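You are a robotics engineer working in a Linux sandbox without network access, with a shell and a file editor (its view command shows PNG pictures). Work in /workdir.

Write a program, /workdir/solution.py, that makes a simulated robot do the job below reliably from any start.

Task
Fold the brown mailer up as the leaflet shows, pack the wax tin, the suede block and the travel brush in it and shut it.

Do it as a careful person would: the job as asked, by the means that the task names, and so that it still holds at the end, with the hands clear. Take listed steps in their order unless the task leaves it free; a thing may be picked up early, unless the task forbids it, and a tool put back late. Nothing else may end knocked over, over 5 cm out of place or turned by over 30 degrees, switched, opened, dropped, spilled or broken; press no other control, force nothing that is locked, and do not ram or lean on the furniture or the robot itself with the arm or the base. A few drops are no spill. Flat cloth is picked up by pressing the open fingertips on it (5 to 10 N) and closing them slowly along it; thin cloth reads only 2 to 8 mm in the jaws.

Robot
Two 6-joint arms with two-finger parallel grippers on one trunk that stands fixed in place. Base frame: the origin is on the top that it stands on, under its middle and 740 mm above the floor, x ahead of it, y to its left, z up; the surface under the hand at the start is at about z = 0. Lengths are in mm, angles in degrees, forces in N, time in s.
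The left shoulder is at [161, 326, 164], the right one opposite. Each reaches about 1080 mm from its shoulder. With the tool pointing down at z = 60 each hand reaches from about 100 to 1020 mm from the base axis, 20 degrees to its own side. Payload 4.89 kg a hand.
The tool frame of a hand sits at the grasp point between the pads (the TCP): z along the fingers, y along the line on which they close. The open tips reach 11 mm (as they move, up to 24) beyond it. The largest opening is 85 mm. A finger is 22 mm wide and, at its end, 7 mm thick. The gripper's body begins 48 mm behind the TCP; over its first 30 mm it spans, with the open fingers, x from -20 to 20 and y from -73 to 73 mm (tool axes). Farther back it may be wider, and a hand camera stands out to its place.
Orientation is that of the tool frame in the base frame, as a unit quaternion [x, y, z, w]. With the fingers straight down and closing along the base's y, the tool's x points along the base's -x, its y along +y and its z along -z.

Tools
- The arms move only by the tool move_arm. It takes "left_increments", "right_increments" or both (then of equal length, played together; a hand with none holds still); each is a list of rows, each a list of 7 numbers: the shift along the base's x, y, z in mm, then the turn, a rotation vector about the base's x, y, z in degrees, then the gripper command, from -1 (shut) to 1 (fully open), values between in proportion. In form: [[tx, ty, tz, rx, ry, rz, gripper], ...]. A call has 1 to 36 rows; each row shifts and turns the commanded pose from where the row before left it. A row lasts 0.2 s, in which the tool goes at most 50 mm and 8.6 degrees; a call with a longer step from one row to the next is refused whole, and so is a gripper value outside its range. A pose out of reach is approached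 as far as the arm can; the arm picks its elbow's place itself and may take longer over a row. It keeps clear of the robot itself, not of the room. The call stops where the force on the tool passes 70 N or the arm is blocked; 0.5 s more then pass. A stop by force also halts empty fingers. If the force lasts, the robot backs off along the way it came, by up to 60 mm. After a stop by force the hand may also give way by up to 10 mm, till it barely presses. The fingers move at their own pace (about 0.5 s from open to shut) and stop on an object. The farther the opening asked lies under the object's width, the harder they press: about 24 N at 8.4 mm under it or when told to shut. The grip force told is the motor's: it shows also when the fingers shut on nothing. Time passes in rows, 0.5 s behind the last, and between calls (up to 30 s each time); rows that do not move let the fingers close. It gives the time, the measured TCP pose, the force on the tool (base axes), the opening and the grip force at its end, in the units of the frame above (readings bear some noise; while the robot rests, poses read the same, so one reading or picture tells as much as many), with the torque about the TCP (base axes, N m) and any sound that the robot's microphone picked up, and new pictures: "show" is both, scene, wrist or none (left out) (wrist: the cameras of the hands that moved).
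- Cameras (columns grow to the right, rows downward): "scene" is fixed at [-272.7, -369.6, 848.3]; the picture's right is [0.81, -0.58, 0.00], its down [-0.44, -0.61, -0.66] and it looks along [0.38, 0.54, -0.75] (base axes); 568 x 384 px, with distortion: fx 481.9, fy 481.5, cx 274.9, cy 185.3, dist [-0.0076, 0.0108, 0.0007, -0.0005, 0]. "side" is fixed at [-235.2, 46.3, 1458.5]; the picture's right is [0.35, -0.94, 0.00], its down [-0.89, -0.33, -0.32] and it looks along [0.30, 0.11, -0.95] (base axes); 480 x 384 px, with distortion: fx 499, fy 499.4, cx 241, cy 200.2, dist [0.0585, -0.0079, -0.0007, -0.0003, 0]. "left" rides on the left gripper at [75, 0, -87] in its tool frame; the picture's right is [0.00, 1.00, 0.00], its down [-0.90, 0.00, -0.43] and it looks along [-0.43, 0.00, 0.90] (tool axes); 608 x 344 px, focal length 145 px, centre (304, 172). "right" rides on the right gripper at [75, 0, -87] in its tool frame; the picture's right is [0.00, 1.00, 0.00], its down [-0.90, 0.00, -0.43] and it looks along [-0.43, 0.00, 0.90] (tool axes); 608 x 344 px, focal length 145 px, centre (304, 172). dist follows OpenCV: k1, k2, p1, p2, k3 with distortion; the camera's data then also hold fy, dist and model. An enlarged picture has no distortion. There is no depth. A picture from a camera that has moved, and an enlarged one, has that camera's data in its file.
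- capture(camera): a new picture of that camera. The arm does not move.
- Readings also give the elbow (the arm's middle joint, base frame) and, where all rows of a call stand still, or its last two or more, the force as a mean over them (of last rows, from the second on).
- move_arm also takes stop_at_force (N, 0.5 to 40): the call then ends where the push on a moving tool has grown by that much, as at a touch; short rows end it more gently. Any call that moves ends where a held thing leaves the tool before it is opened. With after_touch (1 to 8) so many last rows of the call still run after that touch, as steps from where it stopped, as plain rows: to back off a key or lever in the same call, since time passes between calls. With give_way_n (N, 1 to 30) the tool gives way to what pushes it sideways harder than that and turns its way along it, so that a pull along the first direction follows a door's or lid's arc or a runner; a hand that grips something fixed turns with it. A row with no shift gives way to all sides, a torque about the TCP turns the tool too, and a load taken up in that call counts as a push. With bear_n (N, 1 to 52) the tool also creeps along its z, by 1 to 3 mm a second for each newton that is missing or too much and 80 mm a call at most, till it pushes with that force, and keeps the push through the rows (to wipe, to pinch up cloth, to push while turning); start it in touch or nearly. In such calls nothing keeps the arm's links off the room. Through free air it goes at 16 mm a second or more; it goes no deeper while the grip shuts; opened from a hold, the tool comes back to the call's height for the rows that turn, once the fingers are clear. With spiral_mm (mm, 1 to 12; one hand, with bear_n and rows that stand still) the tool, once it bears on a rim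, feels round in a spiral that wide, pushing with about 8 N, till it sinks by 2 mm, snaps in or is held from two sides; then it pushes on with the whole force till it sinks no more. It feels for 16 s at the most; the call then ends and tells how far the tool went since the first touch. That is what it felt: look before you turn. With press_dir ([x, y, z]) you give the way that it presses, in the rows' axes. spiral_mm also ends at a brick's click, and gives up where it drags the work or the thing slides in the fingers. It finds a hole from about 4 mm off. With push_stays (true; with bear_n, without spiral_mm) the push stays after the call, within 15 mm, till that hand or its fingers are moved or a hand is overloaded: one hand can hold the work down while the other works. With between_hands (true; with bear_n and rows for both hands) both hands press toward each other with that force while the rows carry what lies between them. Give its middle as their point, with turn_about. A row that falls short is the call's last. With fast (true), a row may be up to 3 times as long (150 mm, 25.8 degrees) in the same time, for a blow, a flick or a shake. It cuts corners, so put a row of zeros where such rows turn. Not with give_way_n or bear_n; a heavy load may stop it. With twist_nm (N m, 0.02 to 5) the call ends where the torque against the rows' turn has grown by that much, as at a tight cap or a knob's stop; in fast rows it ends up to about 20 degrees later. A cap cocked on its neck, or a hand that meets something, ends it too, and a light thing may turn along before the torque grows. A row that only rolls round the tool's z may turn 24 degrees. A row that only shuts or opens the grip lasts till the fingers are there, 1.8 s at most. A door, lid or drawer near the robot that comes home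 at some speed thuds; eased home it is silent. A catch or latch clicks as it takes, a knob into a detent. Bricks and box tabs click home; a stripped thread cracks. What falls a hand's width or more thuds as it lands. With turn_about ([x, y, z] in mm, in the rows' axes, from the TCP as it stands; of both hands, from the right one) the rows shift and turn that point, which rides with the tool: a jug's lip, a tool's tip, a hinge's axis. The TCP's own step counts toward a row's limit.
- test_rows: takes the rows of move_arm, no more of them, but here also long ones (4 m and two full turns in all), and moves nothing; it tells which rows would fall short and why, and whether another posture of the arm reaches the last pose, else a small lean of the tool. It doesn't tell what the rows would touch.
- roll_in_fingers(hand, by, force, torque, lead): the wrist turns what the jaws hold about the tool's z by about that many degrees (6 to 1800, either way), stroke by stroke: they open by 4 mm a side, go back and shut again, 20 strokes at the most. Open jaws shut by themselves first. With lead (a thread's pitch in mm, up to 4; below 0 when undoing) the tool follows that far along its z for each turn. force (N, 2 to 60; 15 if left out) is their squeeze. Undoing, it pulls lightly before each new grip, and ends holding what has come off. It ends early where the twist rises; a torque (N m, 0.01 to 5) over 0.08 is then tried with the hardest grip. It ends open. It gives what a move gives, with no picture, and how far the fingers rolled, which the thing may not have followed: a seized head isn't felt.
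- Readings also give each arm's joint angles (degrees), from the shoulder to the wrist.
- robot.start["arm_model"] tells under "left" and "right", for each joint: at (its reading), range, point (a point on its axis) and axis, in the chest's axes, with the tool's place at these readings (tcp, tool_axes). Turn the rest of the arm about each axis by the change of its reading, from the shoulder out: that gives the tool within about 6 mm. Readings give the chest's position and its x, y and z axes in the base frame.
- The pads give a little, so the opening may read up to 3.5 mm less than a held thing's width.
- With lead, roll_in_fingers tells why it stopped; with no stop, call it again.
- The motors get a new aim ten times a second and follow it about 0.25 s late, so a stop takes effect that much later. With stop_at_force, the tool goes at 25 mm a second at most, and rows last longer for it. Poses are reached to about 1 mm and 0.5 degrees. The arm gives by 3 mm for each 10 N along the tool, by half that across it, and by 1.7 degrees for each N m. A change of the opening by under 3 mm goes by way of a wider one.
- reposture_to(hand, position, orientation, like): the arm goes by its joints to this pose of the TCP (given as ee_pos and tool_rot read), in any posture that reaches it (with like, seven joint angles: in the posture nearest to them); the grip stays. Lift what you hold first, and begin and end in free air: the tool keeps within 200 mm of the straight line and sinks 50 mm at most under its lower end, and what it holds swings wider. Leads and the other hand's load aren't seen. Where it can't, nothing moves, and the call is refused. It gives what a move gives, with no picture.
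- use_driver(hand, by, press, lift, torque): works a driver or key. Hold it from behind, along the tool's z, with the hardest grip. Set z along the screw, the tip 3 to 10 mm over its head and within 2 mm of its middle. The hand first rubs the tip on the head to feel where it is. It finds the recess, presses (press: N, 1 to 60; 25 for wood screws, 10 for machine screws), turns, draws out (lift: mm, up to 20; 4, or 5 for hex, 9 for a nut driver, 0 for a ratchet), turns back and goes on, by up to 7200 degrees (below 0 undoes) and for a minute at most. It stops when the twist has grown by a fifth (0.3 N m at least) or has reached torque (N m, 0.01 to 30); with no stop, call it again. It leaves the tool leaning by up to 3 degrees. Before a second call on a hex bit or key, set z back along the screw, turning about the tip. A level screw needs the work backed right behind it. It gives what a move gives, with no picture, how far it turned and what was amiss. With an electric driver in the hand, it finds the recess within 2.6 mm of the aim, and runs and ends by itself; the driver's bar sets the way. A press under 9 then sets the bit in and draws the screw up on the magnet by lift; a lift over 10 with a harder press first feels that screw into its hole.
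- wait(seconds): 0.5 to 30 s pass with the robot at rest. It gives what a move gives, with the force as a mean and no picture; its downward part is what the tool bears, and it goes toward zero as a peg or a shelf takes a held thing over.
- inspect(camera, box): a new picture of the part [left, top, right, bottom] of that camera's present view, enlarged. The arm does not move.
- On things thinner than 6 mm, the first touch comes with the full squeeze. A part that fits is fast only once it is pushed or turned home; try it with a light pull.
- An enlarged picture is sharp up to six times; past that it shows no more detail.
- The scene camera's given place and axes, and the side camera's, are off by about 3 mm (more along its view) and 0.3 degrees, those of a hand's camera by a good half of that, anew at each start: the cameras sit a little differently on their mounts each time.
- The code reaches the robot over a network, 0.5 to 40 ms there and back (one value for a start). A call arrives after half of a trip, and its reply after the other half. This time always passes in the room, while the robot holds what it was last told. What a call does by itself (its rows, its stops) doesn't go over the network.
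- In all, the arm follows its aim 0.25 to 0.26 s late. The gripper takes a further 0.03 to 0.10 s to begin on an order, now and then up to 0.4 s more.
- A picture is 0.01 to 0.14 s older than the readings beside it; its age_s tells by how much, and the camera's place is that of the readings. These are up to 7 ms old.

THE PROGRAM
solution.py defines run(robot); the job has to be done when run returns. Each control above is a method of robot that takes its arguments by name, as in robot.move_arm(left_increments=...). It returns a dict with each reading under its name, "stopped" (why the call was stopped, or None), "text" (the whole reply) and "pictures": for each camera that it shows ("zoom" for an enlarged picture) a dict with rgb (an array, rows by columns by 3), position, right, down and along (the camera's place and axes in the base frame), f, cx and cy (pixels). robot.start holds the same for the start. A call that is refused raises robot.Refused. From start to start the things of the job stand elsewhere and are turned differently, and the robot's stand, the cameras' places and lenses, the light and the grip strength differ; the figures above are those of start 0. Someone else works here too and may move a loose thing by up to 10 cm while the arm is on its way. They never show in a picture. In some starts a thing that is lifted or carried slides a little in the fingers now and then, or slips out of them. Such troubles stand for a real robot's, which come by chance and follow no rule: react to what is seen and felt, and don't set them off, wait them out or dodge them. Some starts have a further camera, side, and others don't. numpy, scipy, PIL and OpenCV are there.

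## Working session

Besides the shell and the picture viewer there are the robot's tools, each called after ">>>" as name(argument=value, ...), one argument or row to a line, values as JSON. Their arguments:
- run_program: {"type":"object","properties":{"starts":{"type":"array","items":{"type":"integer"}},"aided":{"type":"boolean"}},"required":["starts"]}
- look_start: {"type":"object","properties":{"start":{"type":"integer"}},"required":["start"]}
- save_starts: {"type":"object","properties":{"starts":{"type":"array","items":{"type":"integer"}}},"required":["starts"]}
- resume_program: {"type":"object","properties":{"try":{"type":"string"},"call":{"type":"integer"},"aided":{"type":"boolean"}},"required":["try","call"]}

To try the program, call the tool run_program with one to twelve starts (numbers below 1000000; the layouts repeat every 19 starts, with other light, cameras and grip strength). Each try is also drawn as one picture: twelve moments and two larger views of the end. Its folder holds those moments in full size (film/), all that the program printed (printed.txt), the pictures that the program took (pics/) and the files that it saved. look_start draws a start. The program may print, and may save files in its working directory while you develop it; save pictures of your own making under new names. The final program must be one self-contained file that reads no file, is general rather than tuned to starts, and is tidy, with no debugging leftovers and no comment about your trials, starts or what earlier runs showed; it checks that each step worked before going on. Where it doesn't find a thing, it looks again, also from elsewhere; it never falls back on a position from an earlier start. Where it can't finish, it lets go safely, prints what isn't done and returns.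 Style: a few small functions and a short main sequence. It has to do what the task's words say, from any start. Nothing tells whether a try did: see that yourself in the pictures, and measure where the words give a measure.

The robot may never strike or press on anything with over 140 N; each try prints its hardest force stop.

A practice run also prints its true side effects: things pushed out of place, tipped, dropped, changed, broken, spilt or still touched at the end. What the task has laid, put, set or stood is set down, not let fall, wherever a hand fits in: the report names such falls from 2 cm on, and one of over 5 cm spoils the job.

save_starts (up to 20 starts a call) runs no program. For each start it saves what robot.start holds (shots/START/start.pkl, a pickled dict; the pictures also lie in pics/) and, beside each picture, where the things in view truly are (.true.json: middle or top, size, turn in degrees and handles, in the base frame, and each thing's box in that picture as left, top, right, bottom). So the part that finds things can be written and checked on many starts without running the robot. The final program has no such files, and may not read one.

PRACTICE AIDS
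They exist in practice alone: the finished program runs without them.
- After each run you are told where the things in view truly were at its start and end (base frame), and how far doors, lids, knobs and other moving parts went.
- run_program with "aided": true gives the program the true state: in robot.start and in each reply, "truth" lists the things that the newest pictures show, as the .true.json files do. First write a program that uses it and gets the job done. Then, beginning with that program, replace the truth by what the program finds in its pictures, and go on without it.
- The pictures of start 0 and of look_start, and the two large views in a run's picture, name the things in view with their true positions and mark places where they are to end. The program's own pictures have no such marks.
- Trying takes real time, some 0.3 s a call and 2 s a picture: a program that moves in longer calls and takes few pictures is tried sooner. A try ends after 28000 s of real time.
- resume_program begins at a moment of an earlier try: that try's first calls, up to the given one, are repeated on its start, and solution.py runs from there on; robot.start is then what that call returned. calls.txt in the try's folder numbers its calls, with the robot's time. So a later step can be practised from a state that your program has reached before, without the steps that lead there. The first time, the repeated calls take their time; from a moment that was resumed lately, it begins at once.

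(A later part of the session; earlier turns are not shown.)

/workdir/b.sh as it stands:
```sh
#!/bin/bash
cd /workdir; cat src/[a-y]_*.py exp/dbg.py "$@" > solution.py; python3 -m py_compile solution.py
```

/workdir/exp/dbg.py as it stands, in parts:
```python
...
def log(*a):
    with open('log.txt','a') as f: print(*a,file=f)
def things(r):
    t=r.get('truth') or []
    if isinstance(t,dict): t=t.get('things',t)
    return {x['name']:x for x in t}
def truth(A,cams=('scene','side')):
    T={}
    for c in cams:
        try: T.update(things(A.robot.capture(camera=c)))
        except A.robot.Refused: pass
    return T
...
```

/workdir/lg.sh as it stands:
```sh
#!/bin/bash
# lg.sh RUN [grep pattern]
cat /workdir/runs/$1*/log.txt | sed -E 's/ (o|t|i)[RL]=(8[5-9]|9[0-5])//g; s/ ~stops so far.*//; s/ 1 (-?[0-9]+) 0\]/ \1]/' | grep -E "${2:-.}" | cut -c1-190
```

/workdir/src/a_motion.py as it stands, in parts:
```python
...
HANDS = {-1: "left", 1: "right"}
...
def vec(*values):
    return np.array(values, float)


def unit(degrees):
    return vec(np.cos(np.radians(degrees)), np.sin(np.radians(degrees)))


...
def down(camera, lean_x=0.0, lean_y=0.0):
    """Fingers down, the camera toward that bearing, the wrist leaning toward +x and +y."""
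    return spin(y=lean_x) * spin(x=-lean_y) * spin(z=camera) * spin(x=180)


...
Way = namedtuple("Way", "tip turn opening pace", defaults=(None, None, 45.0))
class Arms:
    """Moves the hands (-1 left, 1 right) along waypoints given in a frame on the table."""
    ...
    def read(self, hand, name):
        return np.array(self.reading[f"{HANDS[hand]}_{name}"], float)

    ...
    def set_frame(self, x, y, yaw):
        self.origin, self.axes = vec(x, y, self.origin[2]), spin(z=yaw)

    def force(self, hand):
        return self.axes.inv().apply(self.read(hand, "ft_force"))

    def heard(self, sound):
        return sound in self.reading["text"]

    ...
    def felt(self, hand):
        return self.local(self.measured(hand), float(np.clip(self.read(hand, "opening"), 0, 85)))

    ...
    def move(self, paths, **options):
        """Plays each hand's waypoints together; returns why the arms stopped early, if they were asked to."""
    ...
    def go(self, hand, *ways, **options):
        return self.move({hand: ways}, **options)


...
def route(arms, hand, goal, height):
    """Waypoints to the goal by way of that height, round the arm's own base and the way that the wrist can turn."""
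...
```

>>> run_program(
  starts=[10,6,17,18],
  aided=true,
)

```text
start 10: the program ran to its end; ended at 510 s after 376 calls; force stops 0; side effects: none; picture: runs/029_start10/film.png
truly, at the start (base frame, mm): brown mailer middle [200.0, 42.0, 1.0], turned -90.0 degrees; wax tin middle [120.0, -162.0, 9.0], turned -101.0 degrees; brown mailer inside top [204.0, 42.0, 2.0], turned -90.0 degrees; suede block middle [181.0, 374.0, 8.0], turned 127.0 degrees; travel brush middle [28.0, -180.0, 11.0], turned -127.0 degrees; mailer leaflet middle [475.0, 472.0, 133.0], turned -90.0 degrees; brown mailer right lid wing middle [358.0, -58.0, 1.0], turned to 0.0 degrees (shut 90.0, open 0.0); brown mailer tuck flap middle [433.0, 42.0, 1.0], turned to -0.0 degrees (shut 90.0, open 0.0); brown mailer left lid wing middle [358.0, 143.0, 1.0], turned to 0.0 degrees (shut 90.0, open 0.0); brown mailer lid middle [358.0, 42.0, 1.0], turned to -0.0 degrees (shut 90.0, open 0.0); brown mailer right back ear middle [277.0, -62.0, 1.0], turned to 0.0 degrees (shut 90.0, open 0.0); brown mailer left back ear middle [278.0, 147.0, 1.0], turned to 0.0 degrees (shut 90.0, open 0.0); brown mailer back wall middle [279.0, 42.0, 1.0], turned to -0.0 degrees (shut 90.0, open 0.0)
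truly, at the end (base frame, mm): brown mailer lid middle [256.0, -11.0, 63.0], turned to 91.2 degrees (shut 90.0, open 0.0); brown mailer left wall top middle [248.0, 73.0, 63.0], turned to 84.3 degrees (shut 90.0, open 0.0); brown mailer tuck flap middle [208.0, -14.0, 34.0], turned to 88.3 degrees (shut 90.0, open 0.0); brown mailer front wall middle [205.0, -14.0, 32.0], turned to 89.6 degrees (shut 90.0, open 0.0); brown mailer left inner wall middle [249.0, 70.0, 33.0], turned to 95.0 degrees (shut 90.0, open 0.0); brown mailer left outer wall middle [248.0, 75.0, 32.0], turned to 89.6 degrees (shut 90.0, open 0.0); brown mailer right wall top middle [259.0, -95.0, 63.0], turned to 83.8 degrees (shut 90.0, open 0.0); brown mailer right lid wing middle [260.0, -87.0, 40.0], turned to 92.9 degrees (shut 90.0, open 0.0); brown mailer back wall middle [303.0, -8.0, 32.0], turned to 89.3 degrees (shut 90.0, open 0.0); brown mailer right inner wall middle [259.0, -92.0, 33.0], turned to 95.5 degrees (shut 90.0, open 0.0); brown mailer right outer wall middle [259.0, -97.0, 32.0], turned to 89.6 degrees (shut 90.0, open 0.0)
truly, parts that move: brown mailer right lid wing turns from 90 (shut) to 0 (open) degrees: 0 at the start, 0 to 172 on the way, 92.9 at the end; brown mailer tuck flap turns from 90 (shut) to 0 (open) degrees: -0 at the start, -0 to 112.6 on the way, 88.3 at the end; brown mailer left lid wing turns from 90 (shut) to 0 (open) degrees: 0 at the start, 0 to 172 on the way, 91.4 at the end; brown mailer lid turns from 90 (shut) to 0 (open) degrees: -0 at the start, -74.7 to 93.7 on the way, 91.2 at the end; brown mailer right back ear turns from 90 (shut) to 0 (open) degrees: 0 at the start, -17.6 to 163.4 on the way, 89.4 at the end; brown mailer left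 back ear turns from 90 (shut) to 0 (open) degrees: 0 at the start, -17.6 to 163.5 on the way, 89.4 at the end; brown mailer back wall turns from 90 (shut) to 0 (open) degrees: -0 at the start, -0.1 to 147.6 on the way, 89.3 at the end; brown mailer right outer wall turns from 90 (shut) to 0 (open) degrees: -0 at the start, -0 to 90.4 on the way, 89.6 at the end

start 6: the program ran to its end; ended at 500 s after 372 calls; force stops 0; side effects: none; picture: runs/029_start6/film.png
truly, at the start (base frame, mm): brown mailer middle [163.0, -5.0, 1.0], turned -83.0 degrees; wax tin middle [376.0, -193.0, 9.0], turned -117.0 degrees; brown mailer inside top [167.0, -5.0, 2.0], turned -83.0 degrees; suede block middle [61.0, 273.0, 8.0], turned -143.0 degrees; travel brush middle [38.0, -258.0, 11.0], turned -72.0 degrees; brown mailer tuck flap middle [395.0, 24.0, 1.0], turned to -0.0 degrees (shut 90.0, open 0.0); brown mailer left lid wing middle [308.0, 114.0, 1.0], turned to 0.0 degrees (shut 90.0, open 0.0); brown mailer lid middle [320.0, 14.0, 1.0], turned to -0.0 degrees (shut 90.0, open 0.0); brown mailer right lid wing middle [333.0, -85.0, 1.0], turned to 0.0 degrees (shut 90.0, open 0.0); brown mailer left back ear middle [228.0, 108.0, 1.0], turned to 0.0 degrees (shut 90.0, open 0.0); brown mailer back wall middle [242.0, 4.0, 1.0], turned to -0.0 degrees (shut 90.0, open 0.0); mailer leaflet middle [452.0, 511.0, 133.0], turned -88.0 degrees
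truly, at the end (base frame, mm): brown mailer middle [247.0, -4.0, 1.0], turned -88.0 degrees; wax tin middle [242.0, -32.0, 11.0], turned -173.0 degrees; brown mailer inside top [251.0, -4.0, 2.0], turned -88.0 degrees; suede block middle [282.0, -18.0, 10.0], turned -88.0 degrees; travel brush middle [254.0, 26.0, 13.0], turned 4.0 degrees; brown mailer tuck flap middle [228.0, -4.0, 140.0], turned to 79.9 degrees (shut 90.0, open 0.0); brown mailer left lid wing middle [252.0, 73.0, 95.0], turned to 91.4 degrees (shut 90.0, open 0.0); brown mailer lid middle [276.0, -3.0, 105.0], turned to 28.0 degrees (shut 90.0, open 0.0); brown mailer left wall top middle [244.0, 80.0, 63.0], turned to 83.9 degrees (shut 90.0, open 0.0); brown mailer front wall middle [200.0, -5.0, 32.0], turned to 91.2 degrees (shut 90.0, open 0.0); brown mailer right lid wing middle [258.0, -80.0, 95.0], turned to 91.2 degrees (shut 90.0, open 0.0); brown mailer left inner wall middle [244.0, 77.0, 33.0], turned to 95.4 degrees (shut 90.0, open 0.0); brown mailer left outer wall middle [244.0, 82.0, 32.0], turned to 89.6 degrees (shut 90.0, open 0.0); brown mailer right wall top middle [250.0, -87.0, 63.0], turned to 84.3 degrees (shut 90.0, open 0.0); brown mailer back wall middle [296.0, -2.0, 32.0], turned to 88.8 degrees (shut 90.0, open 0.0); brown mailer right inner wall middle [250.0, -85.0, 33.0], turned to 95.0 degrees (shut 90.0, open 0.0)
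truly, parts that move: brown mailer tuck flap turns from 90 (shut) to 0 (open) degrees: -0 at the start, -0 to 133.6 on the way, 79.9 at the end; brown mailer left lid wing turns from 90 (shut) to 0 (open) degrees: 0 at the start, -1 to 172 on the way, 91.4 at the end; brown mailer lid turns from 90 (shut) to 0 (open) degrees: -0 at the start, -74.5 to 72.9 on the way, 28 at the end; brown mailer right lid wing turns from 90 (shut) to 0 (open) degrees: 0 at the start, 0 to 172 on the way, 91.2 at the end; brown mailer left back ear turns from 90 (shut) to 0 (open) degrees: 0 at the start, -19.5 to 160.3 on the way, 89.4 at the end; brown mailer back wall turns from 90 (shut) to 0 (open) degrees: -0 at the start, -0.1 to 148.4 on the way, 88.8 at the end; brown mailer right back ear turns from 90 (shut) to 0 (open) degrees: 0 at the start, -19.5 to 163.6 on the way, 89.4 at the end; brown mailer right outer wall turns from 90 (shut) to 0 (open) degrees: -0 at the start, -0 to 90.4 on the way, 89.6 at the end

start 17: the program ran to its end; ended at 54 s after 39 calls; force stops 1, the hardest at 70 N; side effects: care box is still touched; care box flap is still touched; picture: runs/029_start17/film.png
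truly, at the start (base frame, mm): brown mailer middle [170.0, -51.0, 1.0], turned -98.0 degrees; wax tin middle [170.0, -331.0, 9.0], turned -122.0 degrees; brown mailer inside top [174.0, -51.0, 2.0], turned -98.0 degrees; suede block middle [19.0, 195.0, 8.0], turned 42.0 degrees; travel brush middle [317.0, -308.0, 11.0], turned 89.0 degrees; brown mailer tuck flap middle [401.0, -85.0, 1.0], turned to -0.0 degrees (shut 90.0, open 0.0); brown mailer left lid wing middle [342.0, 25.0, 1.0], turned to 0.0 degrees (shut 90.0, open 0.0); brown mailer lid middle [326.0, -74.0, 1.0], turned to -0.0 degrees (shut 90.0, open 0.0); brown mailer left back ear middle [262.0, 41.0, 1.0], turned to 0.0 degrees (shut 90.0, open 0.0); brown mailer right lid wing middle [312.0, -173.0, 1.0], turned to 0.0 degrees (shut 90.0, open 0.0); brown mailer back wall middle [249.0, -62.0, 1.0], turned to -0.0 degrees (shut 90.0, open 0.0); brown mailer right back ear middle [232.0, -166.0, 1.0], turned to 0.0 degrees (shut 90.0, open 0.0); brown mailer left outer wall middle [187.0, 65.0, 1.0], turned to -0.0 degrees (shut 90.0, open 0.0); brown mailer left wall top middle [192.0, 98.0, 1.0], turned to -0.0 degrees (shut 90.0, open 0.0); brown mailer left inner wall middle [197.0, 130.0, 1.0], turned to -0.0 degrees (shut 90.0, open 0.0); brown mailer right outer wall middle [153.0, -167.0, 1.0], turned to -0.0 degrees (shut 90.0, open 0.0)
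truly, at the end (base frame, mm): brown mailer middle [239.0, -10.0, 1.0], turned -91.0 degrees; wax tin middle [170.0, -331.0, 9.0], turned -122.0 degrees; brown mailer inside top [243.0, -10.0, 2.0], turned -91.0 degrees; suede block middle [19.0, 195.0, 8.0], turned 42.0 degrees; travel brush middle [317.0, -308.0, 11.0], turned 89.0 degrees; brown mailer tuck flap middle [443.0, -15.0, 93.0], turned to 35.6 degrees (shut 90.0, open 0.0); brown mailer front wall middle [160.0, -9.0, 2.0], turned to 1.1 degrees (shut 90.0, open 0.0); brown mailer lid middle [386.0, -13.0, 49.0], turned to -2.5 degrees (shut 90.0, open 0.0); brown mailer back wall middle [315.0, -12.0, 15.0], turned to 27.2 degrees (shut 90.0, open 0.0); brown mailer left front ear middle [164.0, 96.0, 2.0], turned to 0.6 degrees (shut 90.0, open 0.0); brown mailer left outer wall middle [242.0, 107.0, 1.0], turned to 0.2 degrees (shut 90.0, open 0.0); brown mailer right lid wing middle [384.0, -114.0, 49.0], turned to 0.3 degrees (shut 90.0, open 0.0); brown mailer right front ear middle [159.0, -113.0, 2.0], turned to 0.6 degrees (shut 90.0, open 0.0); brown mailer right outer wall middle [237.0, -127.0, 1.0], turned to 0.2 degrees (shut 90.0, open 0.0); brown mailer left back ear middle [316.0, 93.0, 14.0], turned to 0.2 degrees (shut 90.0, open 0.0); brown mailer left wall top middle [242.0, 140.0, 1.0], turned to -0.1 degrees (shut 90.0, open 0.0)
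truly, parts that move: brown mailer tuck flap turns from 90 (shut) to 0 (open) degrees: -0 at the start, -0 to 102.1 on the way, 35.6 at the end; brown mailer left lid wing turns from 90 (shut) to 0 (open) degrees: 0 at the start, 0 to 0.3 on the way, 0.3 at the end; brown mailer lid turns from 90 (shut) to 0 (open) degrees: -0 at the start, -2.5 to 4.6 on the way, -2.5 at the end; brown mailer left back ear turns from 90 (shut) to 0 (open) degrees: 0 at the start, 0 to 0.3 on the way, 0.2 at the end; brown mailer right lid wing turns from 90 (shut) to 0 (open) degrees: 0 at the start, 0 to 0.3 on the way, 0.3 at the end; brown mailer back wall turns from 90 (shut) to 0 (open) degrees: -0 at the start, -0.1 to 94.2 on the way, 27.2 at the end; brown mailer right back ear turns from 90 (shut) to 0 (open) degrees: 0 at the start, 0 to 0.3 on the way, 0.3 at the end; brown mailer left outer wall turns from 90 (shut) to 0 (open) degrees: -0 at the start, -0 to 0.2 on the way, 0.2 at the end

start 18: the program ran to its end; ended at 496 s after 376 calls; force stops 0; side effects: none; picture: runs/029_start18/film.png
truly, at the start (base frame, mm): brown mailer middle [163.0, 87.0, 1.0], turned -98.0 degrees; wax tin middle [214.0, -307.0, 9.0], turned 135.0 degrees; brown mailer inside top [167.0, 87.0, 2.0], turned -98.0 degrees; suede block middle [220.0, 367.0, 8.0], turned -56.0 degrees; travel brush middle [356.0, -197.0, 11.0], turned -60.0 degrees; mailer leaflet middle [459.0, 447.0, 133.0], turned -94.0 degrees; brown mailer left lid wing middle [334.0, 165.0, 1.0], turned to 0.0 degrees (shut 90.0, open 0.0); brown mailer tuck flap middle [394.0, 55.0, 1.0], turned to -0.0 degrees (shut 90.0, open 0.0); brown mailer right lid wing middle [306.0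, -34.0, 1.0], turned to 0.0 degrees (shut 90.0, open 0.0); brown mailer left back ear middle [255.0, 180.0, 1.0], turned to 0.0 degrees (shut 90.0, open 0.0); brown mailer lid middle [320.0, 65.0, 1.0], turned to -0.0 degrees (shut 90.0, open 0.0); brown mailer left inner wall middle [189.0, 268.0, 1.0], turned to -0.0 degrees (shut 90.0, open 0.0); brown mailer left wall top middle [184.0, 236.0, 1.0], turned to -0.0 degrees (shut 90.0, open 0.0); brown mailer left outer wall middle [179.0, 203.0, 1.0], turned to -0.0 degrees (shut 90.0, open 0.0); brown mailer right back ear middle [226.0, -27.0, 1.0], turned to 0.0 degrees (shut 90.0, open 0.0); brown mailer back wall middle [242.0, 76.0, 1.0], turned to -0.0 degrees (shut 90.0, open 0.0)
truly, at the end (base frame, mm): brown mailer middle [254.0, -11.0, 1.0], turned -85.0 degrees; wax tin middle [238.0, -32.0, 11.0], turned -31.0 degrees; brown mailer inside top [258.0, -11.0, 2.0], turned -85.0 degrees; suede block middle [286.0, -26.0, 10.0], turned -85.0 degrees; travel brush middle [258.0, 16.0, 13.0], turned 9.0 degrees; brown mailer tuck flap middle [233.0, -13.0, 138.0], turned to 80.2 degrees (shut 90.0, open 0.0); brown mailer lid middle [281.0, -9.0, 105.0], turned to 28.3 degrees (shut 90.0, open 0.0); brown mailer left lid wing middle [273.0, 91.0, 106.0], turned to -2.0 degrees (shut 90.0, open 0.0); brown mailer right lid wing middle [291.0, -109.0, 106.0], turned to -4.6 degrees (shut 90.0, open 0.0); brown mailer left wall top middle [247.0, 72.0, 63.0], turned to 87.1 degrees (shut 90.0, open 0.0); brown mailer front wall middle [206.0, -15.0, 32.0], turned to 91.2 degrees (shut 90.0, open 0.0); brown mailer left inner wall middle [247.0, 69.0, 33.0], turned to 92.2 degrees (shut 90.0, open 0.0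); brown mailer left outer wall middle [247.0, 74.0, 32.0], turned to 89.6 degrees (shut 90.0, open 0.0); brown mailer right inner wall middle [262.0, -106.0, 62.0], turned to 69.8 degrees (shut 90.0, open 0.0); brown mailer right front ear middle [234.0, -97.0, 30.0], turned to 89.3 degrees (shut 90.0, open 0.0); brown mailer back wall middle [303.0, -7.0, 32.0], turned to 89.3 degrees (shut 90.0, open 0.0)
truly, parts that move: brown mailer left lid wing turns from 90 (shut) to 0 (open) degrees: 0 at the start, -14 to 11.2 on the way, -2 at the end; brown mailer tuck flap turns from 90 (shut) to 0 (open) degrees: -0 at the start, -0 to 133.9 on the way, 80.2 at the end; brown mailer right lid wing turns from 90 (shut) to 0 (open) degrees: 0 at the start, -18.5 to 18.2 on the way, -4.6 at the end; brown mailer left back ear turns from 90 (shut) to 0 (open) degrees: 0 at the start, -16.9 to 161.5 on the way, 89.4 at the end; brown mailer lid turns from 90 (shut) to 0 (open) degrees: -0 at the start, -72.2 to 71.9 on the way, 28.3 at the end; brown mailer left inner wall turns from 90 (shut) to 0 (open) degrees: -0 at the start, -0.1 to 125.3 on the way, 92.2 at the end; brown mailer left wall top turns from 90 (shut) to 0 (open) degrees: -0 at the start, -0 to 88.6 on the way, 87.1 at the end; brown mailer left outer wall turns from 90 (shut) to 0 (open) degrees: -0 at the start, -0.1 to 90.4 on the way, 89.6 at the end
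```

```bash
cd /workdir; for r in $(ls -d runs/*|tail -4); do echo == $r; ./lg.sh $(basename $r) '^(dragged|TRAY|PACKED|WINGS|FAILED|end)'; done
```

```text
== runs/029_start10
dragged t=43.7 [240 -10 -90] tuck=58 o2.0
TRAY t=261.4 [249 -11 -88] lid=-38 tuck=43 back=82 front=88 o20.1
PACKED t=397.8 [248 -13 -87]
WINGS t=435.6 [248 -11 -87] wR=93 front=88 wL=92 back=85 lid=-7 tL=84 o49.9 o6.2
end t=499.3 [254 -11 -86] lid=91 tL=84 tuck=88 front=90 wL=91 tR=84 wR=93 back=89 iR=96 o70.6
== runs/029_start17
dragged t=39.9 [240 -9 -91] tuck=58 o2.0
FAILED stopped in row 6 (left hand): the force on the tool passed its limit at 70 N (the readings are from after the stop); the commanded pose is now the measured one
end t=53.7 [239 -10 -91] tuck=36 lid=-2 back=27 |l F[-0.6 -1.3  4.2] e[0. 0. 0.] |r F[2.3 1.5 1.4] e[ 0.  -0.  -0.1] o2.0 STOP stopped in row 6 (left hand): the force on the tool passed its 
== runs/029_start18
dragged t=42.0 [240 -11 -90] tuck=57 o2.1
TRAY t=255.5 [253 -18 -85] tR=75 lid=-36 tuck=44 front=90 o20.1
PACKED t=386.7 [251 -13 -85] tR=75 iR=104 lid=-37
WINGS t=423.5 [250 -14 -85] tR=74 iR=106 wR=7 wL=3 front=90 back=91 tuck=32 o50.3 o6.5
end t=485.9 [254 -11 -85] tuck=80 lid=28 wL=-2 wR=-5 front=91 iR=70 back=89 o70.7
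== runs/029_start6
dragged t=40.9 [239 -12 -90] tuck=57 o1.9 ~head pan, tilt: [-2.8, 64.4]
TRAY t=256.2 [246 -11 -87] lid=-38 tuck=44 front=89 o20.2 ~head pan, tilt: [-2.8, 64.4]
PACKED t=389.1 [245 -3 -89] ~head pan, tilt: [-2.8, 64.4]
WINGS t=425.8 [244 -3 2 -89 0] wR=91 front=88 wL=92 back=87 lid=-10 tL=84 o49.9 o6.4 ~head pan, tilt: [-2.8, 64.4]
end t=489.2 [247 -4 -88] tuck=80 wL=91 lid=28 tL=84 front=91 wR=91 tR=84 back=89 o70.4 ~head pan, tilt: [-2.8, 64.4]
```

```bash
cd /workdir; sed -i 's/s\/ ~stops so far.\*\/\/;/s\/ ~stops so far.*\/\/; s\/ ~head pan.*\/\/; s\/ t[RL]=84\/\/g;/' lg.sh; for s in 10 6; do ./lg.sh 029_start$s | sed -n '/^WINGS/,$p' | sed -E 's/ w[RL]=9.//g; s/ front=(8[89]|9.)//; s/ o[0-9.]+//g'; done; ./lg.sh 029_start17 | tail -5; ./lg.sh 029_start18 | sed -n '/^front.*t=1[5-9]/,/TRAY/p'
```

```text
WINGS t=435.6 [248 -11 -87] back=85 lid=-7
behind t=439.9 [248 -12 -87] tuck=35 lid=-7 back=85
lid t=442.1 [248 -12 -87] tuck=37 lid=10 back=85
let go t=444.1 [248 -12 -87] tuck=38 lid=10 back=85
lid t=447.7 [251 -11 -87] tuck=58 lid=73
free t=450.3 [253 -11 -86] tuck=44 lid=38
l t=450.3 [253 -11 -86] tuck=44 lid=38
before t=456.3 [251 -11 -86] back=87 lid=37 tuck=44
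hook t=457.7 [251 -11 -86] back=87 tuck=44 lid=37
hook t=462.7 [252 -11 -86] back=87 lid=21 tuck=106
free t=464.9 [251 -11 -86] back=87 lid=29 tuck=59
over t=466.1 [251 -11 -86] back=87 tuck=59 lid=29
face t=468.5 [251 -11 -86] tuck=78 back=87 lid=50
face t=469.7 [252 -11 -86] tuck=111 back=87 lid=49 |l F[-0.3 -1.4  2. ] e[ 0.1 -1.7  2.2]
face t=471.5 [252 -11 -86] tuck=113 back=87 lid=68 |l F[-0.9 -2.   0.7] e[-0.1 -1.8  1.4]
off t=473.3 [251 -11 -86] back=87 tuck=101 lid=67
up t=475.1 [251 -11 -86] back=87 lid=66 tuck=101
down t=477.5 [251 -11 -86] back=87 lid=90 tuck=89
shut t=487.5 [251 -11 -86] back=87 lid=94 tuck=86
free t=489.3 [251 -11 -86] back=87 lid=94 tuck=86
front t=495.7 [254 -11 -86] back=89 tuck=88 lid=91
free t=497.3 [254 -11 -86] back=89 lid=91 iR=96
end t=499.3 [254 -11 -86] lid=91 tuck=88 back=89 iR=96
WINGS t=425.8 [244 -3 2 -89 0] back=87 lid=-10
behind t=430.1 [244 -3 2 -89 0] tuck=33 lid=-10 back=87
lid t=432.3 [244 -3 -89] tuck=38 lid=7 back=87
let go t=434.2 [244 -3 -89] tuck=38 lid=6 back=87
lid t=437.9 [248 -4 -88] tuck=58 lid=73
free t=440.4 [249 -4 -88] tuck=45 lid=38
l t=440.4 [249 -4 -88] tuck=45 lid=38
before t=446.4 [246 -4 -88] back=87 lid=37 tuck=45
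hook t=447.7 [246 -4 -88] back=87 tuck=45 lid=37
hook t=452.7 [246 -4 -88] back=87 tuck=109 lid=23
free t=454.9 [246 -4 -88] back=87 lid=31 tuck=61
over t=456.1 [246 -4 -88] back=87 tuck=61 lid=31
face t=458.5 [246 -4 -88] tuck=83 back=87 lid=50
face t=459.7 [246 -4 -88] tuck=119 back=87 lid=50 |l F[ 0.7 -2.   2.1] e[-2.2  0.7  0.8]
face t=461.5 [246 -4 -88] tuck=118 back=87 lid=64 |l F[-0.4 -2.4  2.9] e[-1.9 -0.4  1. ] |r F[0.3 2.1 0.6] e[-3.1 -0.2 -0.9]
off t=463.3 [246 -4 -88] back=87 lid=37 tuck=67
up t=465.1 [246 -4 -88] tuck=89 back=87 lid=32 |l F[-0.4 -0.7  1.8] e[-1.7  0.8  2.4]
down t=467.5 [246 -4 -88] tuck=133 back=87 lid=44
shut t=477.4 [246 -4 -88] tuck=134 back=87 lid=41
free t=479.2 [246 -4 -88] tuck=122 back=87 lid=20 |l F[ 0.3 -1.9  0.1] e[-2.9  1.1  1.1]
front t=485.6 [248 -4 -88] back=89 lid=24 tuck=85 |l F[-0.5 -3.3  1.1] e[-0.5 -0.5  0.2] |r F[ 0.2  1.9 -0.2] e[-2.6  0.1 -0.9]
free t=487.2 [247 -4 -88] back=89 lid=28 tuck=80
end t=489.2 [247 -4 -88] tuck=80 lid=28 back=89
press t=43.5 [240 -9 -91] tuck=58 |l35 o2.0
A t=48.1 [241 -10 4 -91 4] tuck=13 front=4 back=94 lid=5 |l35 |r F[-3.8  1.5 -3.4] e[-0.4 -0.1  0.5] o2.0
B t=52.0 [242 -10 -91] tuck=36 back=21 |l35 |r F[-1.7 -3.7 -2.7] e[ 0.5 -0.3  0.2] o2.0
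FAILED stopped in row 6 (left hand): the force on the tool passed its limit at 70 N (the readings are from after the stop); the commanded pose is now the measured one
end t=53.7 [239 -10 -91] tuck=36 lid=-2 back=27 |l F[-0.6 -1.3  4.2] e[0. 0. 0.] |r F[2.3 1.5 1.4] e[ 0.  -0.  -0.1] o2.0 STOP stopped in row 6 (left hand): the force on the tool passed its 
front t=89.5 [244 -13 -87] back=79 feR=-22 front=150 beL=-11 feL=-22 beR=-11 lid=-37 |l36 |r F[ 0.2 -9.2 10.1] e[-1.8  0.3  1.6]
free t=98.8 [244 -13 -87] back=79 beL=-11 front=90 lid=-37 feR=-19 feL=-19 beR=-11 |l37
hold t=105.3 [242 -11 -87] front=90 back=79 feL=-19 beL=-11 feR=-19 lid=-37 |l27
pre t=105.3 [242 -11 -87] front=90 back=79 feL=-19 beL=-11 feR=-19 lid=-37 |l27
ear t=111.2 [242 -11 -87] feR=168 front=80 back=79 beL=-11 feL=-19 beR=-11 lid=-37 |l25
free t=115.1 [243 -12 -87] back=79 front=79 beL=-11 feL=-19 beR=-11 lid=-37 |l26
pre t=115.1 [243 -12 -87] back=79 front=79 beL=-11 feL=-19 beR=-11 lid=-37 |l26
ear t=124.4 [243 -12 -87] beR=163 back=69 front=79 feL=-19 beL=-11 lid=-38 |l25
free t=128.6 [243 -12 -87] front=79 back=69 feL=-19 beL=-11 lid=-38 |l27
hold t=134.7 [243 -12 -87] back=69 front=79 feL=-19 beL=-11 lid=-38 |l25 |r26
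pre t=135.8 [243 -12 -87] back=69 front=79 feL=-19 beL=-11 lid=-38 |r26
ear t=143.3 [244 -12 -87] beL=162 back=67 front=79 feL=-19 lid=-38 |r26
free t=147.5 [244 -12 -87] front=79 back=67 feL=-19 |r26
pre t=147.5 [244 -12 -87] front=79 back=67 feL=-19 |r26
ear t=153.3 [247 -19 -87] feL=165 front=77 back=68 lid=-39 |r25
free t=157.3 [247 -19 -87] front=76 back=68 |r26
hold t=162.7 [247 -19 -87] front=76 back=68 lid=-39 |l23 |r25
front t=169.5 [250 -19 -86] front=90 back=68 lid=-39 |l22
back t=178.4 [250 -19 -86] tuck=51 front=90 back=92 lid=-36 |l22
back t=181.8 [250 -19 -86] front=90 back=81 lid=-36 |l23
pre t=184.3 [250 -18 -86] front=90 back=81 lid=-36 tuck=44
catch t=191.6  |l30 |r F[14.8  4.1  0.5] e[3.6 3.8 2.2]
lift t=193.3  |l30 |r F[10.6 -0.5  1.5] e[3.1 4.1 2.7]
up t=195.2 [250 -18 2 -86 0] tR=11 iR=52 front=90 back=81 lid=-36 tuck=44 |l30 |r F[2.2 0.8 4. ] e[-0.   3.5  3.1]
hold t=203.0 [250 -18 -86] front=90 back=81 iR=21 lid=-36 |l26
roll t=209.6 [252 -18 -85] iR=125 tR=54 front=90 back=81 lid=-36 |l25 |r F[ 0.8 -3.9  3.8] e[-0.4  2.4  4.2] o6.3
down t=211.9  |l25 |r22 o6.6
down t=212.6  |l25 |r29 o6.6
down t=213.3  |l24 |r33 o6.6
down t=214.1  |l24 |r39 o6.6
free t=216.2 [252 -17 -85] tR=76 front=90 back=81 lid=-36 tuck=44 |l24 o20.5
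pre t=219.9 [252 -17 -85] front=90 lid=-36 back=81 tuck=44 |l F[-1.6  0.2  1.6] e[0.2 1.7 5.8]
catch t=228.2  |l F[-10.5   5.2   3.5] e[-3.6  2.2 -0.6] |r32
lift t=229.9  |l F[-9.6  1.2  1.5] e[-3.9  0.8 -1.1] |r31
up t=231.8 [252 -17 2 -85 0] tL=11 iL=52 front=90 back=81 lid=-36 tuck=44 |l F[-1.1  0.9  1.2] e[-1.3 -0.1 -1.8] |r32
hold t=238.8 [252 -17 -85] tR=75 front=90 back=81 iL=22 lid=-36 |r22
roll t=245.4 [253 -17 -85] iL=125 tL=54 tR=75 front=90 back=82 lid=-36 |l F[ 1.8 -2.3  5.9] e[ 0.3 -0.3  1.2] o6.6 |r24
down t=247.7  |l31 o6.6 |r23
down t=248.4  |l42 o6.6 |r22
down t=249.1  |l49 o6.6 |r22
down t=249.8  |l58 o6.6 |r22 ~heard: click
free t=252.0 [253 -17 -85] tR=75 front=90 back=82 lid=-36 o20.1 |r22
TRAY t=255.5 [253 -18 -85] tR=75 lid=-36 tuck=44 front=90 o20.1
```

```bash
cd /workdir; for s in 10 6; do ./lg.sh 029_start$s | sed -n '/^back/,/TRAY/p' | grep -E '^(roll|down|free)' | sed -E 's/ (front|back|lid|tuck)=[-0-9]+//g'; done; ./lg.sh 029_start6 | sed -n '/TRAY/,/WINGS/p' | sed -E 's/ (front|back|tuck)=[-0-9]+//g'
```

```text
roll t=217.7 [247 -10 -87] iR=125 tR=54 |l23 |r F[ 0.9 -4.4  7.5] e[-0.8 -1.4  4.3] o6.5
down t=220.0  |l22 |r26 o6.8
down t=220.8  |l22 |r34 o6.8
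down t=221.5  |l24 |r44 o6.8 ~heard: click
free t=223.7 [247 -11 -87] |l22 o20.1
roll t=252.5 [249 -11 -88] iL=125 tL=54 |l F[-0.6 -5.1  8.7] e[-0.3  0.2  3.4] o6.4 |r23
down t=254.9  |l28 o6.4 |r23
down t=255.6  |l37 o7.0 |r22 ~heard: click
free t=257.8 [249 -11 -88] o20.1 |r22
roll t=207.4 [246 -9 -87] iR=125 tR=54 |l19 |r F[ 1.7 -5.4  7.7] e[-0.6 -2.9  4.5] o6.9
down t=209.7  |l21 |r28 o6.9
down t=210.4  |l18 |r37 o6.9
free t=212.6 [246 -10 -86] |l20 o19.6
roll t=248.3 [247 -10 -87] iL=125 tL=54 |l F[ 1.  -5.3  7.3] e[ 0.3 -3.3  4.1] o6.6 |r28
down t=250.6  |l23 o6.8 |r29
free t=252.6 [247 -10 -87] o20.2 |r27
TRAY t=256.2 [246 -11 -87] lid=-38 o20.2
wax tin [ 371. -113. -117.] -80
stage -10 -42 52 True
wax tin [ 260. -203.  -90.] 33
True
[ 23.3 -14.2  11. ] -177.0
suede block [  61.  273. -143.] -40
stage 12 -42 27 True
suede block [262. 203.  30.] 0
True
[14.6 30.3 10. ] -89.0
travel brush [  38. -258.  -72.] -51
stage 29 -32 28 True
travel brush [ 261. -204.  150.] 33
True
[-37.6   8.   13. ] 3.0
PACKED t=389.1 [245 -3 -89]
behind t=395.7 [245 -3 -89] lid=-39 o6.8
push t=397.5 [245 -4 2 -89 0] wR=14 o6.8 |r F[ 1.1  1.2 -0.8] e[ 3.1 -0.6  0.2] o50.6
sweep t=398.7 [245 -3 2 -89 0] wR=59 lid=12 |l F[-2.  -0.7 -0.1] e[-0.6  0.9  0.1] o6.8 |r F[ 2.9 -0.1  0.3] e[ 2.5 -0.7 -0.5] o70.9
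sweep t=399.9 [246 -2 2 -88 1] wR=136 lid=-2 |l F[-4.3 -0.7  0.6] e[-0.9  0.6 -0.3] o6.8 |r F[ 4.2 -0.8  2.3] e[ 4.3 -1.4  0.6] o60.5
pinch t=402.7 [244 -4 2 -90 0] wR=172 lid=-11 |l F[ 4.  -0.1 -0.5] e[1.  0.9 1.1] o6.8 |r F[-3.   0.2 -0.3] e[ 0.5 -1.5 -0.3] o6.5
free t=405.3 [245 -3 2 -89 0] wR=92 lid=-12 o6.8 o50.0
s t=409.6 [245 -3 -89] wR=92 o30.3 o50.0
behind t=416.3 [244 -3 -89] wR=92 lid=-12 o6.3
push t=418.1 [244 -3 -88] wL=11 wR=92 o49.9 o6.3
sweep t=419.2 [244 -4 2 -89 0] wL=62 wR=92 lid=13 |l F[-2.4 -0.1  1.2] e[ 2.2 -1.6  1.1] o70.8 |r F[ 2.8  0.1 -0.3] e[ 1.4  1.1 -1. ] o6.3
sweep t=420.4 [246 -5 3 -90 1] wL=139 lid=-2 wR=91 |l F[-9.4  0.9  4.5] e[-0.6 -0.2  2.6] o61.1 |r F[ 7.5 -0.4  0.2] e[ 2.3  0.7 -1.3] o7.3
pinch t=423.2 [243 -2 2 -88 0] wL=172 lid=-12 wR=91 |l F[ 2.7 -1.1  0.2] e[ 0.5 -1.3  0.4] o6.4 |r F[-4.8  1.3  0. ] e[-0.9  1.2 -0.1] o7.3
free t=425.8 [244 -3 2 -89 0] wR=91 wL=92 lid=-10 o49.9 o6.4
WINGS t=425.8 [244 -3 2 -89 0] wR=91 wL=92 lid=-10 o49.9 o6.4
```

```bash
cd /workdir; grep -E " (20[2-3]\.|209\.|21[0-2]\.)" runs/029_start18/calls.txt | tr '\n' ';'; cat > exp/h3.py <<'E'
def run(robot):
    A=Arms(robot); A.set_frame(250,-18,-86); A.opening={-1:0,1:4.5}; hand=1
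    def fork(x, z, lean, opening, y, tilt=12, pace=15):
        middle = vec(x, z) + opening / 2 * unit(-lean)
        return Way(vec(hand * middle[0], y, middle[1]), down(-90, hand * lean, tilt), opening, pace)
    def s(tag):
        T=truth(A,['scene','side']); log(tag,A.felt(1).tip,A.force(1),A.read(1,'wrist_torque')*10,A.read(1,'opening'),[T.get('brown mailer right '+n,{}).get('now') for n in('wall top','inner wall','outer wall')],A.heard('click'))
    s('0')
    for lean,o,tilt,x in((0,4.5,-35,81),(-5,7,-35,82),(0,4.5,-42,81)):
        A.go(1,fork(x,20,lean,o,27,tilt,5)); s(f'L{lean} {tilt}')
        for z in (14,10,7,4,1):
            A.go(1,fork(x,z,lean,o,27,tilt,3)); s(z)
            if A.heard('click'): return
E
./b.sh exp/h3.py
```

```text
146 202.2 s move_arm;147 203.0 s move_arm;148 203.0 s capture;149 203.0 s capture;150 203.9 s move_arm;151 209.6 s move_arm;152 209.6 s capture;153 209.7 s capture;154 211.0 s move_arm;155 211.9 s move_arm;156 212.6 s move_arm;
```

>>> resume_program(
  try="runs/029_start18",
  call=153,
  aided=true,
)

```text
start 18: the program ran to its end; ended at 225 s after 56 calls; force stops 0; side effects: care box is still touched; care box right front ear is still touched; care box right back ear is still touched; picture: runs/030_start18/film.png
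truly, at the start (base frame, mm): brown mailer middle [163.0, 87.0, 1.0], turned -98.0 degrees; wax tin middle [214.0, -307.0, 9.0], turned 135.0 degrees; brown mailer inside top [167.0, 87.0, 2.0], turned -98.0 degrees; suede block middle [220.0, 367.0, 8.0], turned -56.0 degrees; travel brush middle [356.0, -197.0, 11.0], turned -60.0 degrees; mailer leaflet middle [459.0, 447.0, 133.0], turned -94.0 degrees; brown mailer left lid wing middle [334.0, 165.0, 1.0], turned to 0.0 degrees (shut 90.0, open 0.0); brown mailer tuck flap middle [394.0, 55.0, 1.0], turned to -0.0 degrees (shut 90.0, open 0.0); brown mailer right lid wing middle [306.0, -34.0, 1.0], turned to 0.0 degrees (shut 90.0, open 0.0); brown mailer left back ear middle [255.0, 180.0, 1.0], turned to 0.0 degrees (shut 90.0, open 0.0); brown mailer lid middle [320.0, 65.0, 1.0], turned to -0.0 degrees (shut 90.0, open 0.0); brown mailer left inner wall middle [189.0, 268.0, 1.0], turned to -0.0 degrees (shut 90.0, open 0.0); brown mailer left wall top middle [184.0, 236.0, 1.0], turned to -0.0 degrees (shut 90.0, open 0.0); brown mailer left outer wall middle [179.0, 203.0, 1.0], turned to -0.0 degrees (shut 90.0, open 0.0); brown mailer right back ear middle [226.0, -27.0, 1.0], turned to 0.0 degrees (shut 90.0, open 0.0); brown mailer back wall middle [242.0, 76.0, 1.0], turned to -0.0 degrees (shut 90.0, open 0.0)
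truly, at the end (base frame, mm): brown mailer middle [258.0, -17.0, 1.0], turned -88.0 degrees; wax tin middle [214.0, -307.0, 9.0], turned 135.0 degrees; brown mailer inside top [262.0, -17.0, 2.0], turned -88.0 degrees; suede block middle [220.0, 367.0, 8.0], turned -56.0 degrees; travel brush middle [342.0, -202.0, 11.0], turned -91.0 degrees; brown mailer right back ear middle [298.0, -100.0, 35.0], turned to 88.6 degrees (shut 90.0, open 0.0); brown mailer right front ear middle [224.0, -103.0, 35.0], turned to 86.1 degrees (shut 90.0, open 0.0); brown mailer right outer wall middle [262.0, -134.0, 1.0], turned to 0.1 degrees (shut 90.0, open 0.0); brown mailer left front ear middle [218.0, 63.0, 35.0], turned to 96.4 degrees (shut 90.0, open 0.0); brown mailer left back ear middle [293.0, 69.0, 35.0], turned to 87.5 degrees (shut 90.0, open 0.0); brown mailer front wall middle [200.0, -19.0, 30.0], turned to 72.7 degrees (shut 90.0, open 0.0); brown mailer right wall top middle [263.0, -167.0, 1.0], turned to 1.1 degrees (shut 90.0, open 0.0); brown mailer left outer wall middle [254.0, 100.0, 1.0], turned to 0.8 degrees (shut 90.0, open 0.0); brown mailer back wall middle [316.0, -15.0, 31.0], turned to 71.8 degrees (shut 90.0, open 0.0); brown mailer right inner wall middle [264.0, -200.0, 2.0], turned to 0.9 degrees (shut 90.0, open 0.0); brown mailer left wall top middle [253.0, 133.0, 2.0], turned to 0.1 degrees (shut 90.0, open 0.0)
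truly, parts that move: brown mailer left lid wing turns from 90 (shut) to 0 (open) degrees: 0 at the start, 0 to 0.3 on the way, 0.2 at the end; brown mailer tuck flap turns from 90 (shut) to 0 (open) degrees: -0 at the start, -0 to 102.7 on the way, 43.1 at the end; brown mailer right lid wing turns from 90 (shut) to 0 (open) degrees: 0 at the start, 0 to 0.3 on the way, 0.3 at the end; brown mailer left back ear turns from 90 (shut) to 0 (open) degrees: 0 at the start, -14.9 to 158.8 on the way, 87.5 at the end; brown mailer lid turns from 90 (shut) to 0 (open) degrees: -0 at the start, -71.5 to 4.8 on the way, -35.2 at the end; brown mailer left inner wall turns from 90 (shut) to 0 (open) degrees: -0 at the start, -0 to 0.1 on the way, 0.1 at the end; brown mailer left wall top turns from 90 (shut) to 0 (open) degrees: -0 at the start, -0 to 0.1 on the way, 0.1 at the end; brown mailer left outer wall turns from 90 (shut) to 0 (open) degrees: -0 at the start, -0 to 2.2 on the way, 0.8 at the end
```

```bash
cd /workdir; ./lg.sh 030
```

```text
0 [82.6 30.1 25.7] [ 0.  -0.9  0.4] [-0.2  0.   0.1] 4.7 [1.1, 1.0, 0.0] False
L0 -35 [83.5 27.6 21. ] [0.3 0.1 0.4] [0.2 0.  0. ] 4.7 [1.1, 1.0, 0.0] False
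14 [83.9 27.4 14.3] [-0.5  1.   2. ] [0.1 0.3 0.1] 4.7 [1.1, 1.0, 0.0] False
10 [83.1 27.2 11.1] [-0.5  2.8  1.7] [-0.2  0.   0.2] 4.7 [1.1, 1.0, 0.0] False
7 [83.8 27.6 10.2] [-0.4  4.3  3.6] [0.3 1.  0.2] 4.7 [1.1, 1.0, 0.0] False
4 [82.9 27.8  8. ] [-0.3  6.   9.2] [-0.1  1.2 -0.2] 4.7 [1.1, 1.0, 0.0] False
1 [82.8 27.8  7.8] [ 1.3  5.4 15.6] [-0.6  1.1 -0.4] 4.7 [1.1, 0.9, 0.0] False
L-5 -35 [85.4 27.2 21.6] [-0.4  0.5 -0.5] [0.2 0.1 0.1] 6.5 [1.1, 0.9, 0.0] False
14 [85.7 27.6 14.2] [-0.6 -0.4  0. ] [-0.2  0.2 -0.4] 6.5 [1.1, 0.9, 0.0] False
10 [85.7 27.8 10.5] [ 0.5 -0.6 -0.5] [ 0.  -0.1  0.1] 6.5 [1.1, 0.9, 0.0] False
7 [85.8 27.6  8.5] [ 0.4 -0.4  3.6] [ 0.  -0.2  0. ] 6.5 [1.1, 0.9, 0.0] False
4 [85.8 27.4  8.1] [-0.4  0.3  8.8] [ 0.3 -0.6 -0.1] 6.5 [1.1, 0.9, 0.0] False
1 [84.8 27.7  7.5] [-0.8 -1.3 14.9] [ 0.8 -0.4  0. ] 7.2 [1.1, 0.9, 0.0] False
L0 -42 [84.6 27.1 18.9] [-1.2  0.7 -6.9] [-2.8  4.9  0.3] 1.9 [1.1, 0.9, 0.0] False
14 [84.6 27.1 13.7] [ 4.2  2.4 -2.8] [1.  5.  0.2] 1.9 [1.1, 0.9, 0.0] False
10 [84.4 27.1 12.7] [2.6 3.6 6.4] [1.1 5.4 0.1] 1.9 [1.1, 0.9, 0.0] False
7 [84.3 27.1 12.6] [ 4.3  2.2 14.3] [ 0.7  6.  -0.3] 1.9 [1.1, 0.9, 0.0] False
4 [84.3 27.1 12.7] [ 4.5  1.2 24.5] [ 0.6  6.7 -0.2] 1.9 [1.1, 0.9, 0.1] False
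1 [84.2 27.1 12.6] [ 5.7  1.7 34.2] [ 0.4  7.7 -0.5] 1.9 [1.1, 0.9, 0.1] False
```

```bash
cd /workdir; cat >> exp/dbg.py <<'E'
import pickle
NSHOT=[0]
def keep(A,tag,cams=('left','right'),pics=None):
    pics=pics or {}; T={}
    for c in cams:
        try: r=A.robot.capture(camera=c)
        except A.robot.Refused: continue
        pics[c]=r['pictures'][c]; T.update(things(r))
    NSHOT[0]+=1; pickle.dump(dict(tag=tag,pics=pics,truth=T,t=A.reading['time']),open(f'k{NSHOT[0]:02d}_{tag}.pk','wb')); return T
E
cat > exp/s1.py <<'E'
def run(robot):
    A=Arms(robot)
    A.move({h:route(A,h,Way(vec(270,-h*150,300),down(180,25),0),330) for h in HANDS}); keep(A,'a',('left','right','scene','side'))
    r=robot.inspect(camera='right',box=[204,72,404,222]); p=r['pictures']['zoom']; log({k:(v.shape if k=='rgb' else v) for k,v in p.items()})
    A.move({h:route(A,h,Way(vec(360,-h*330,310),down(180,35),0),310) for h in HANDS}); keep(A,'b')
E
./b.sh exp/s1.py
```

```text
(no output)
```

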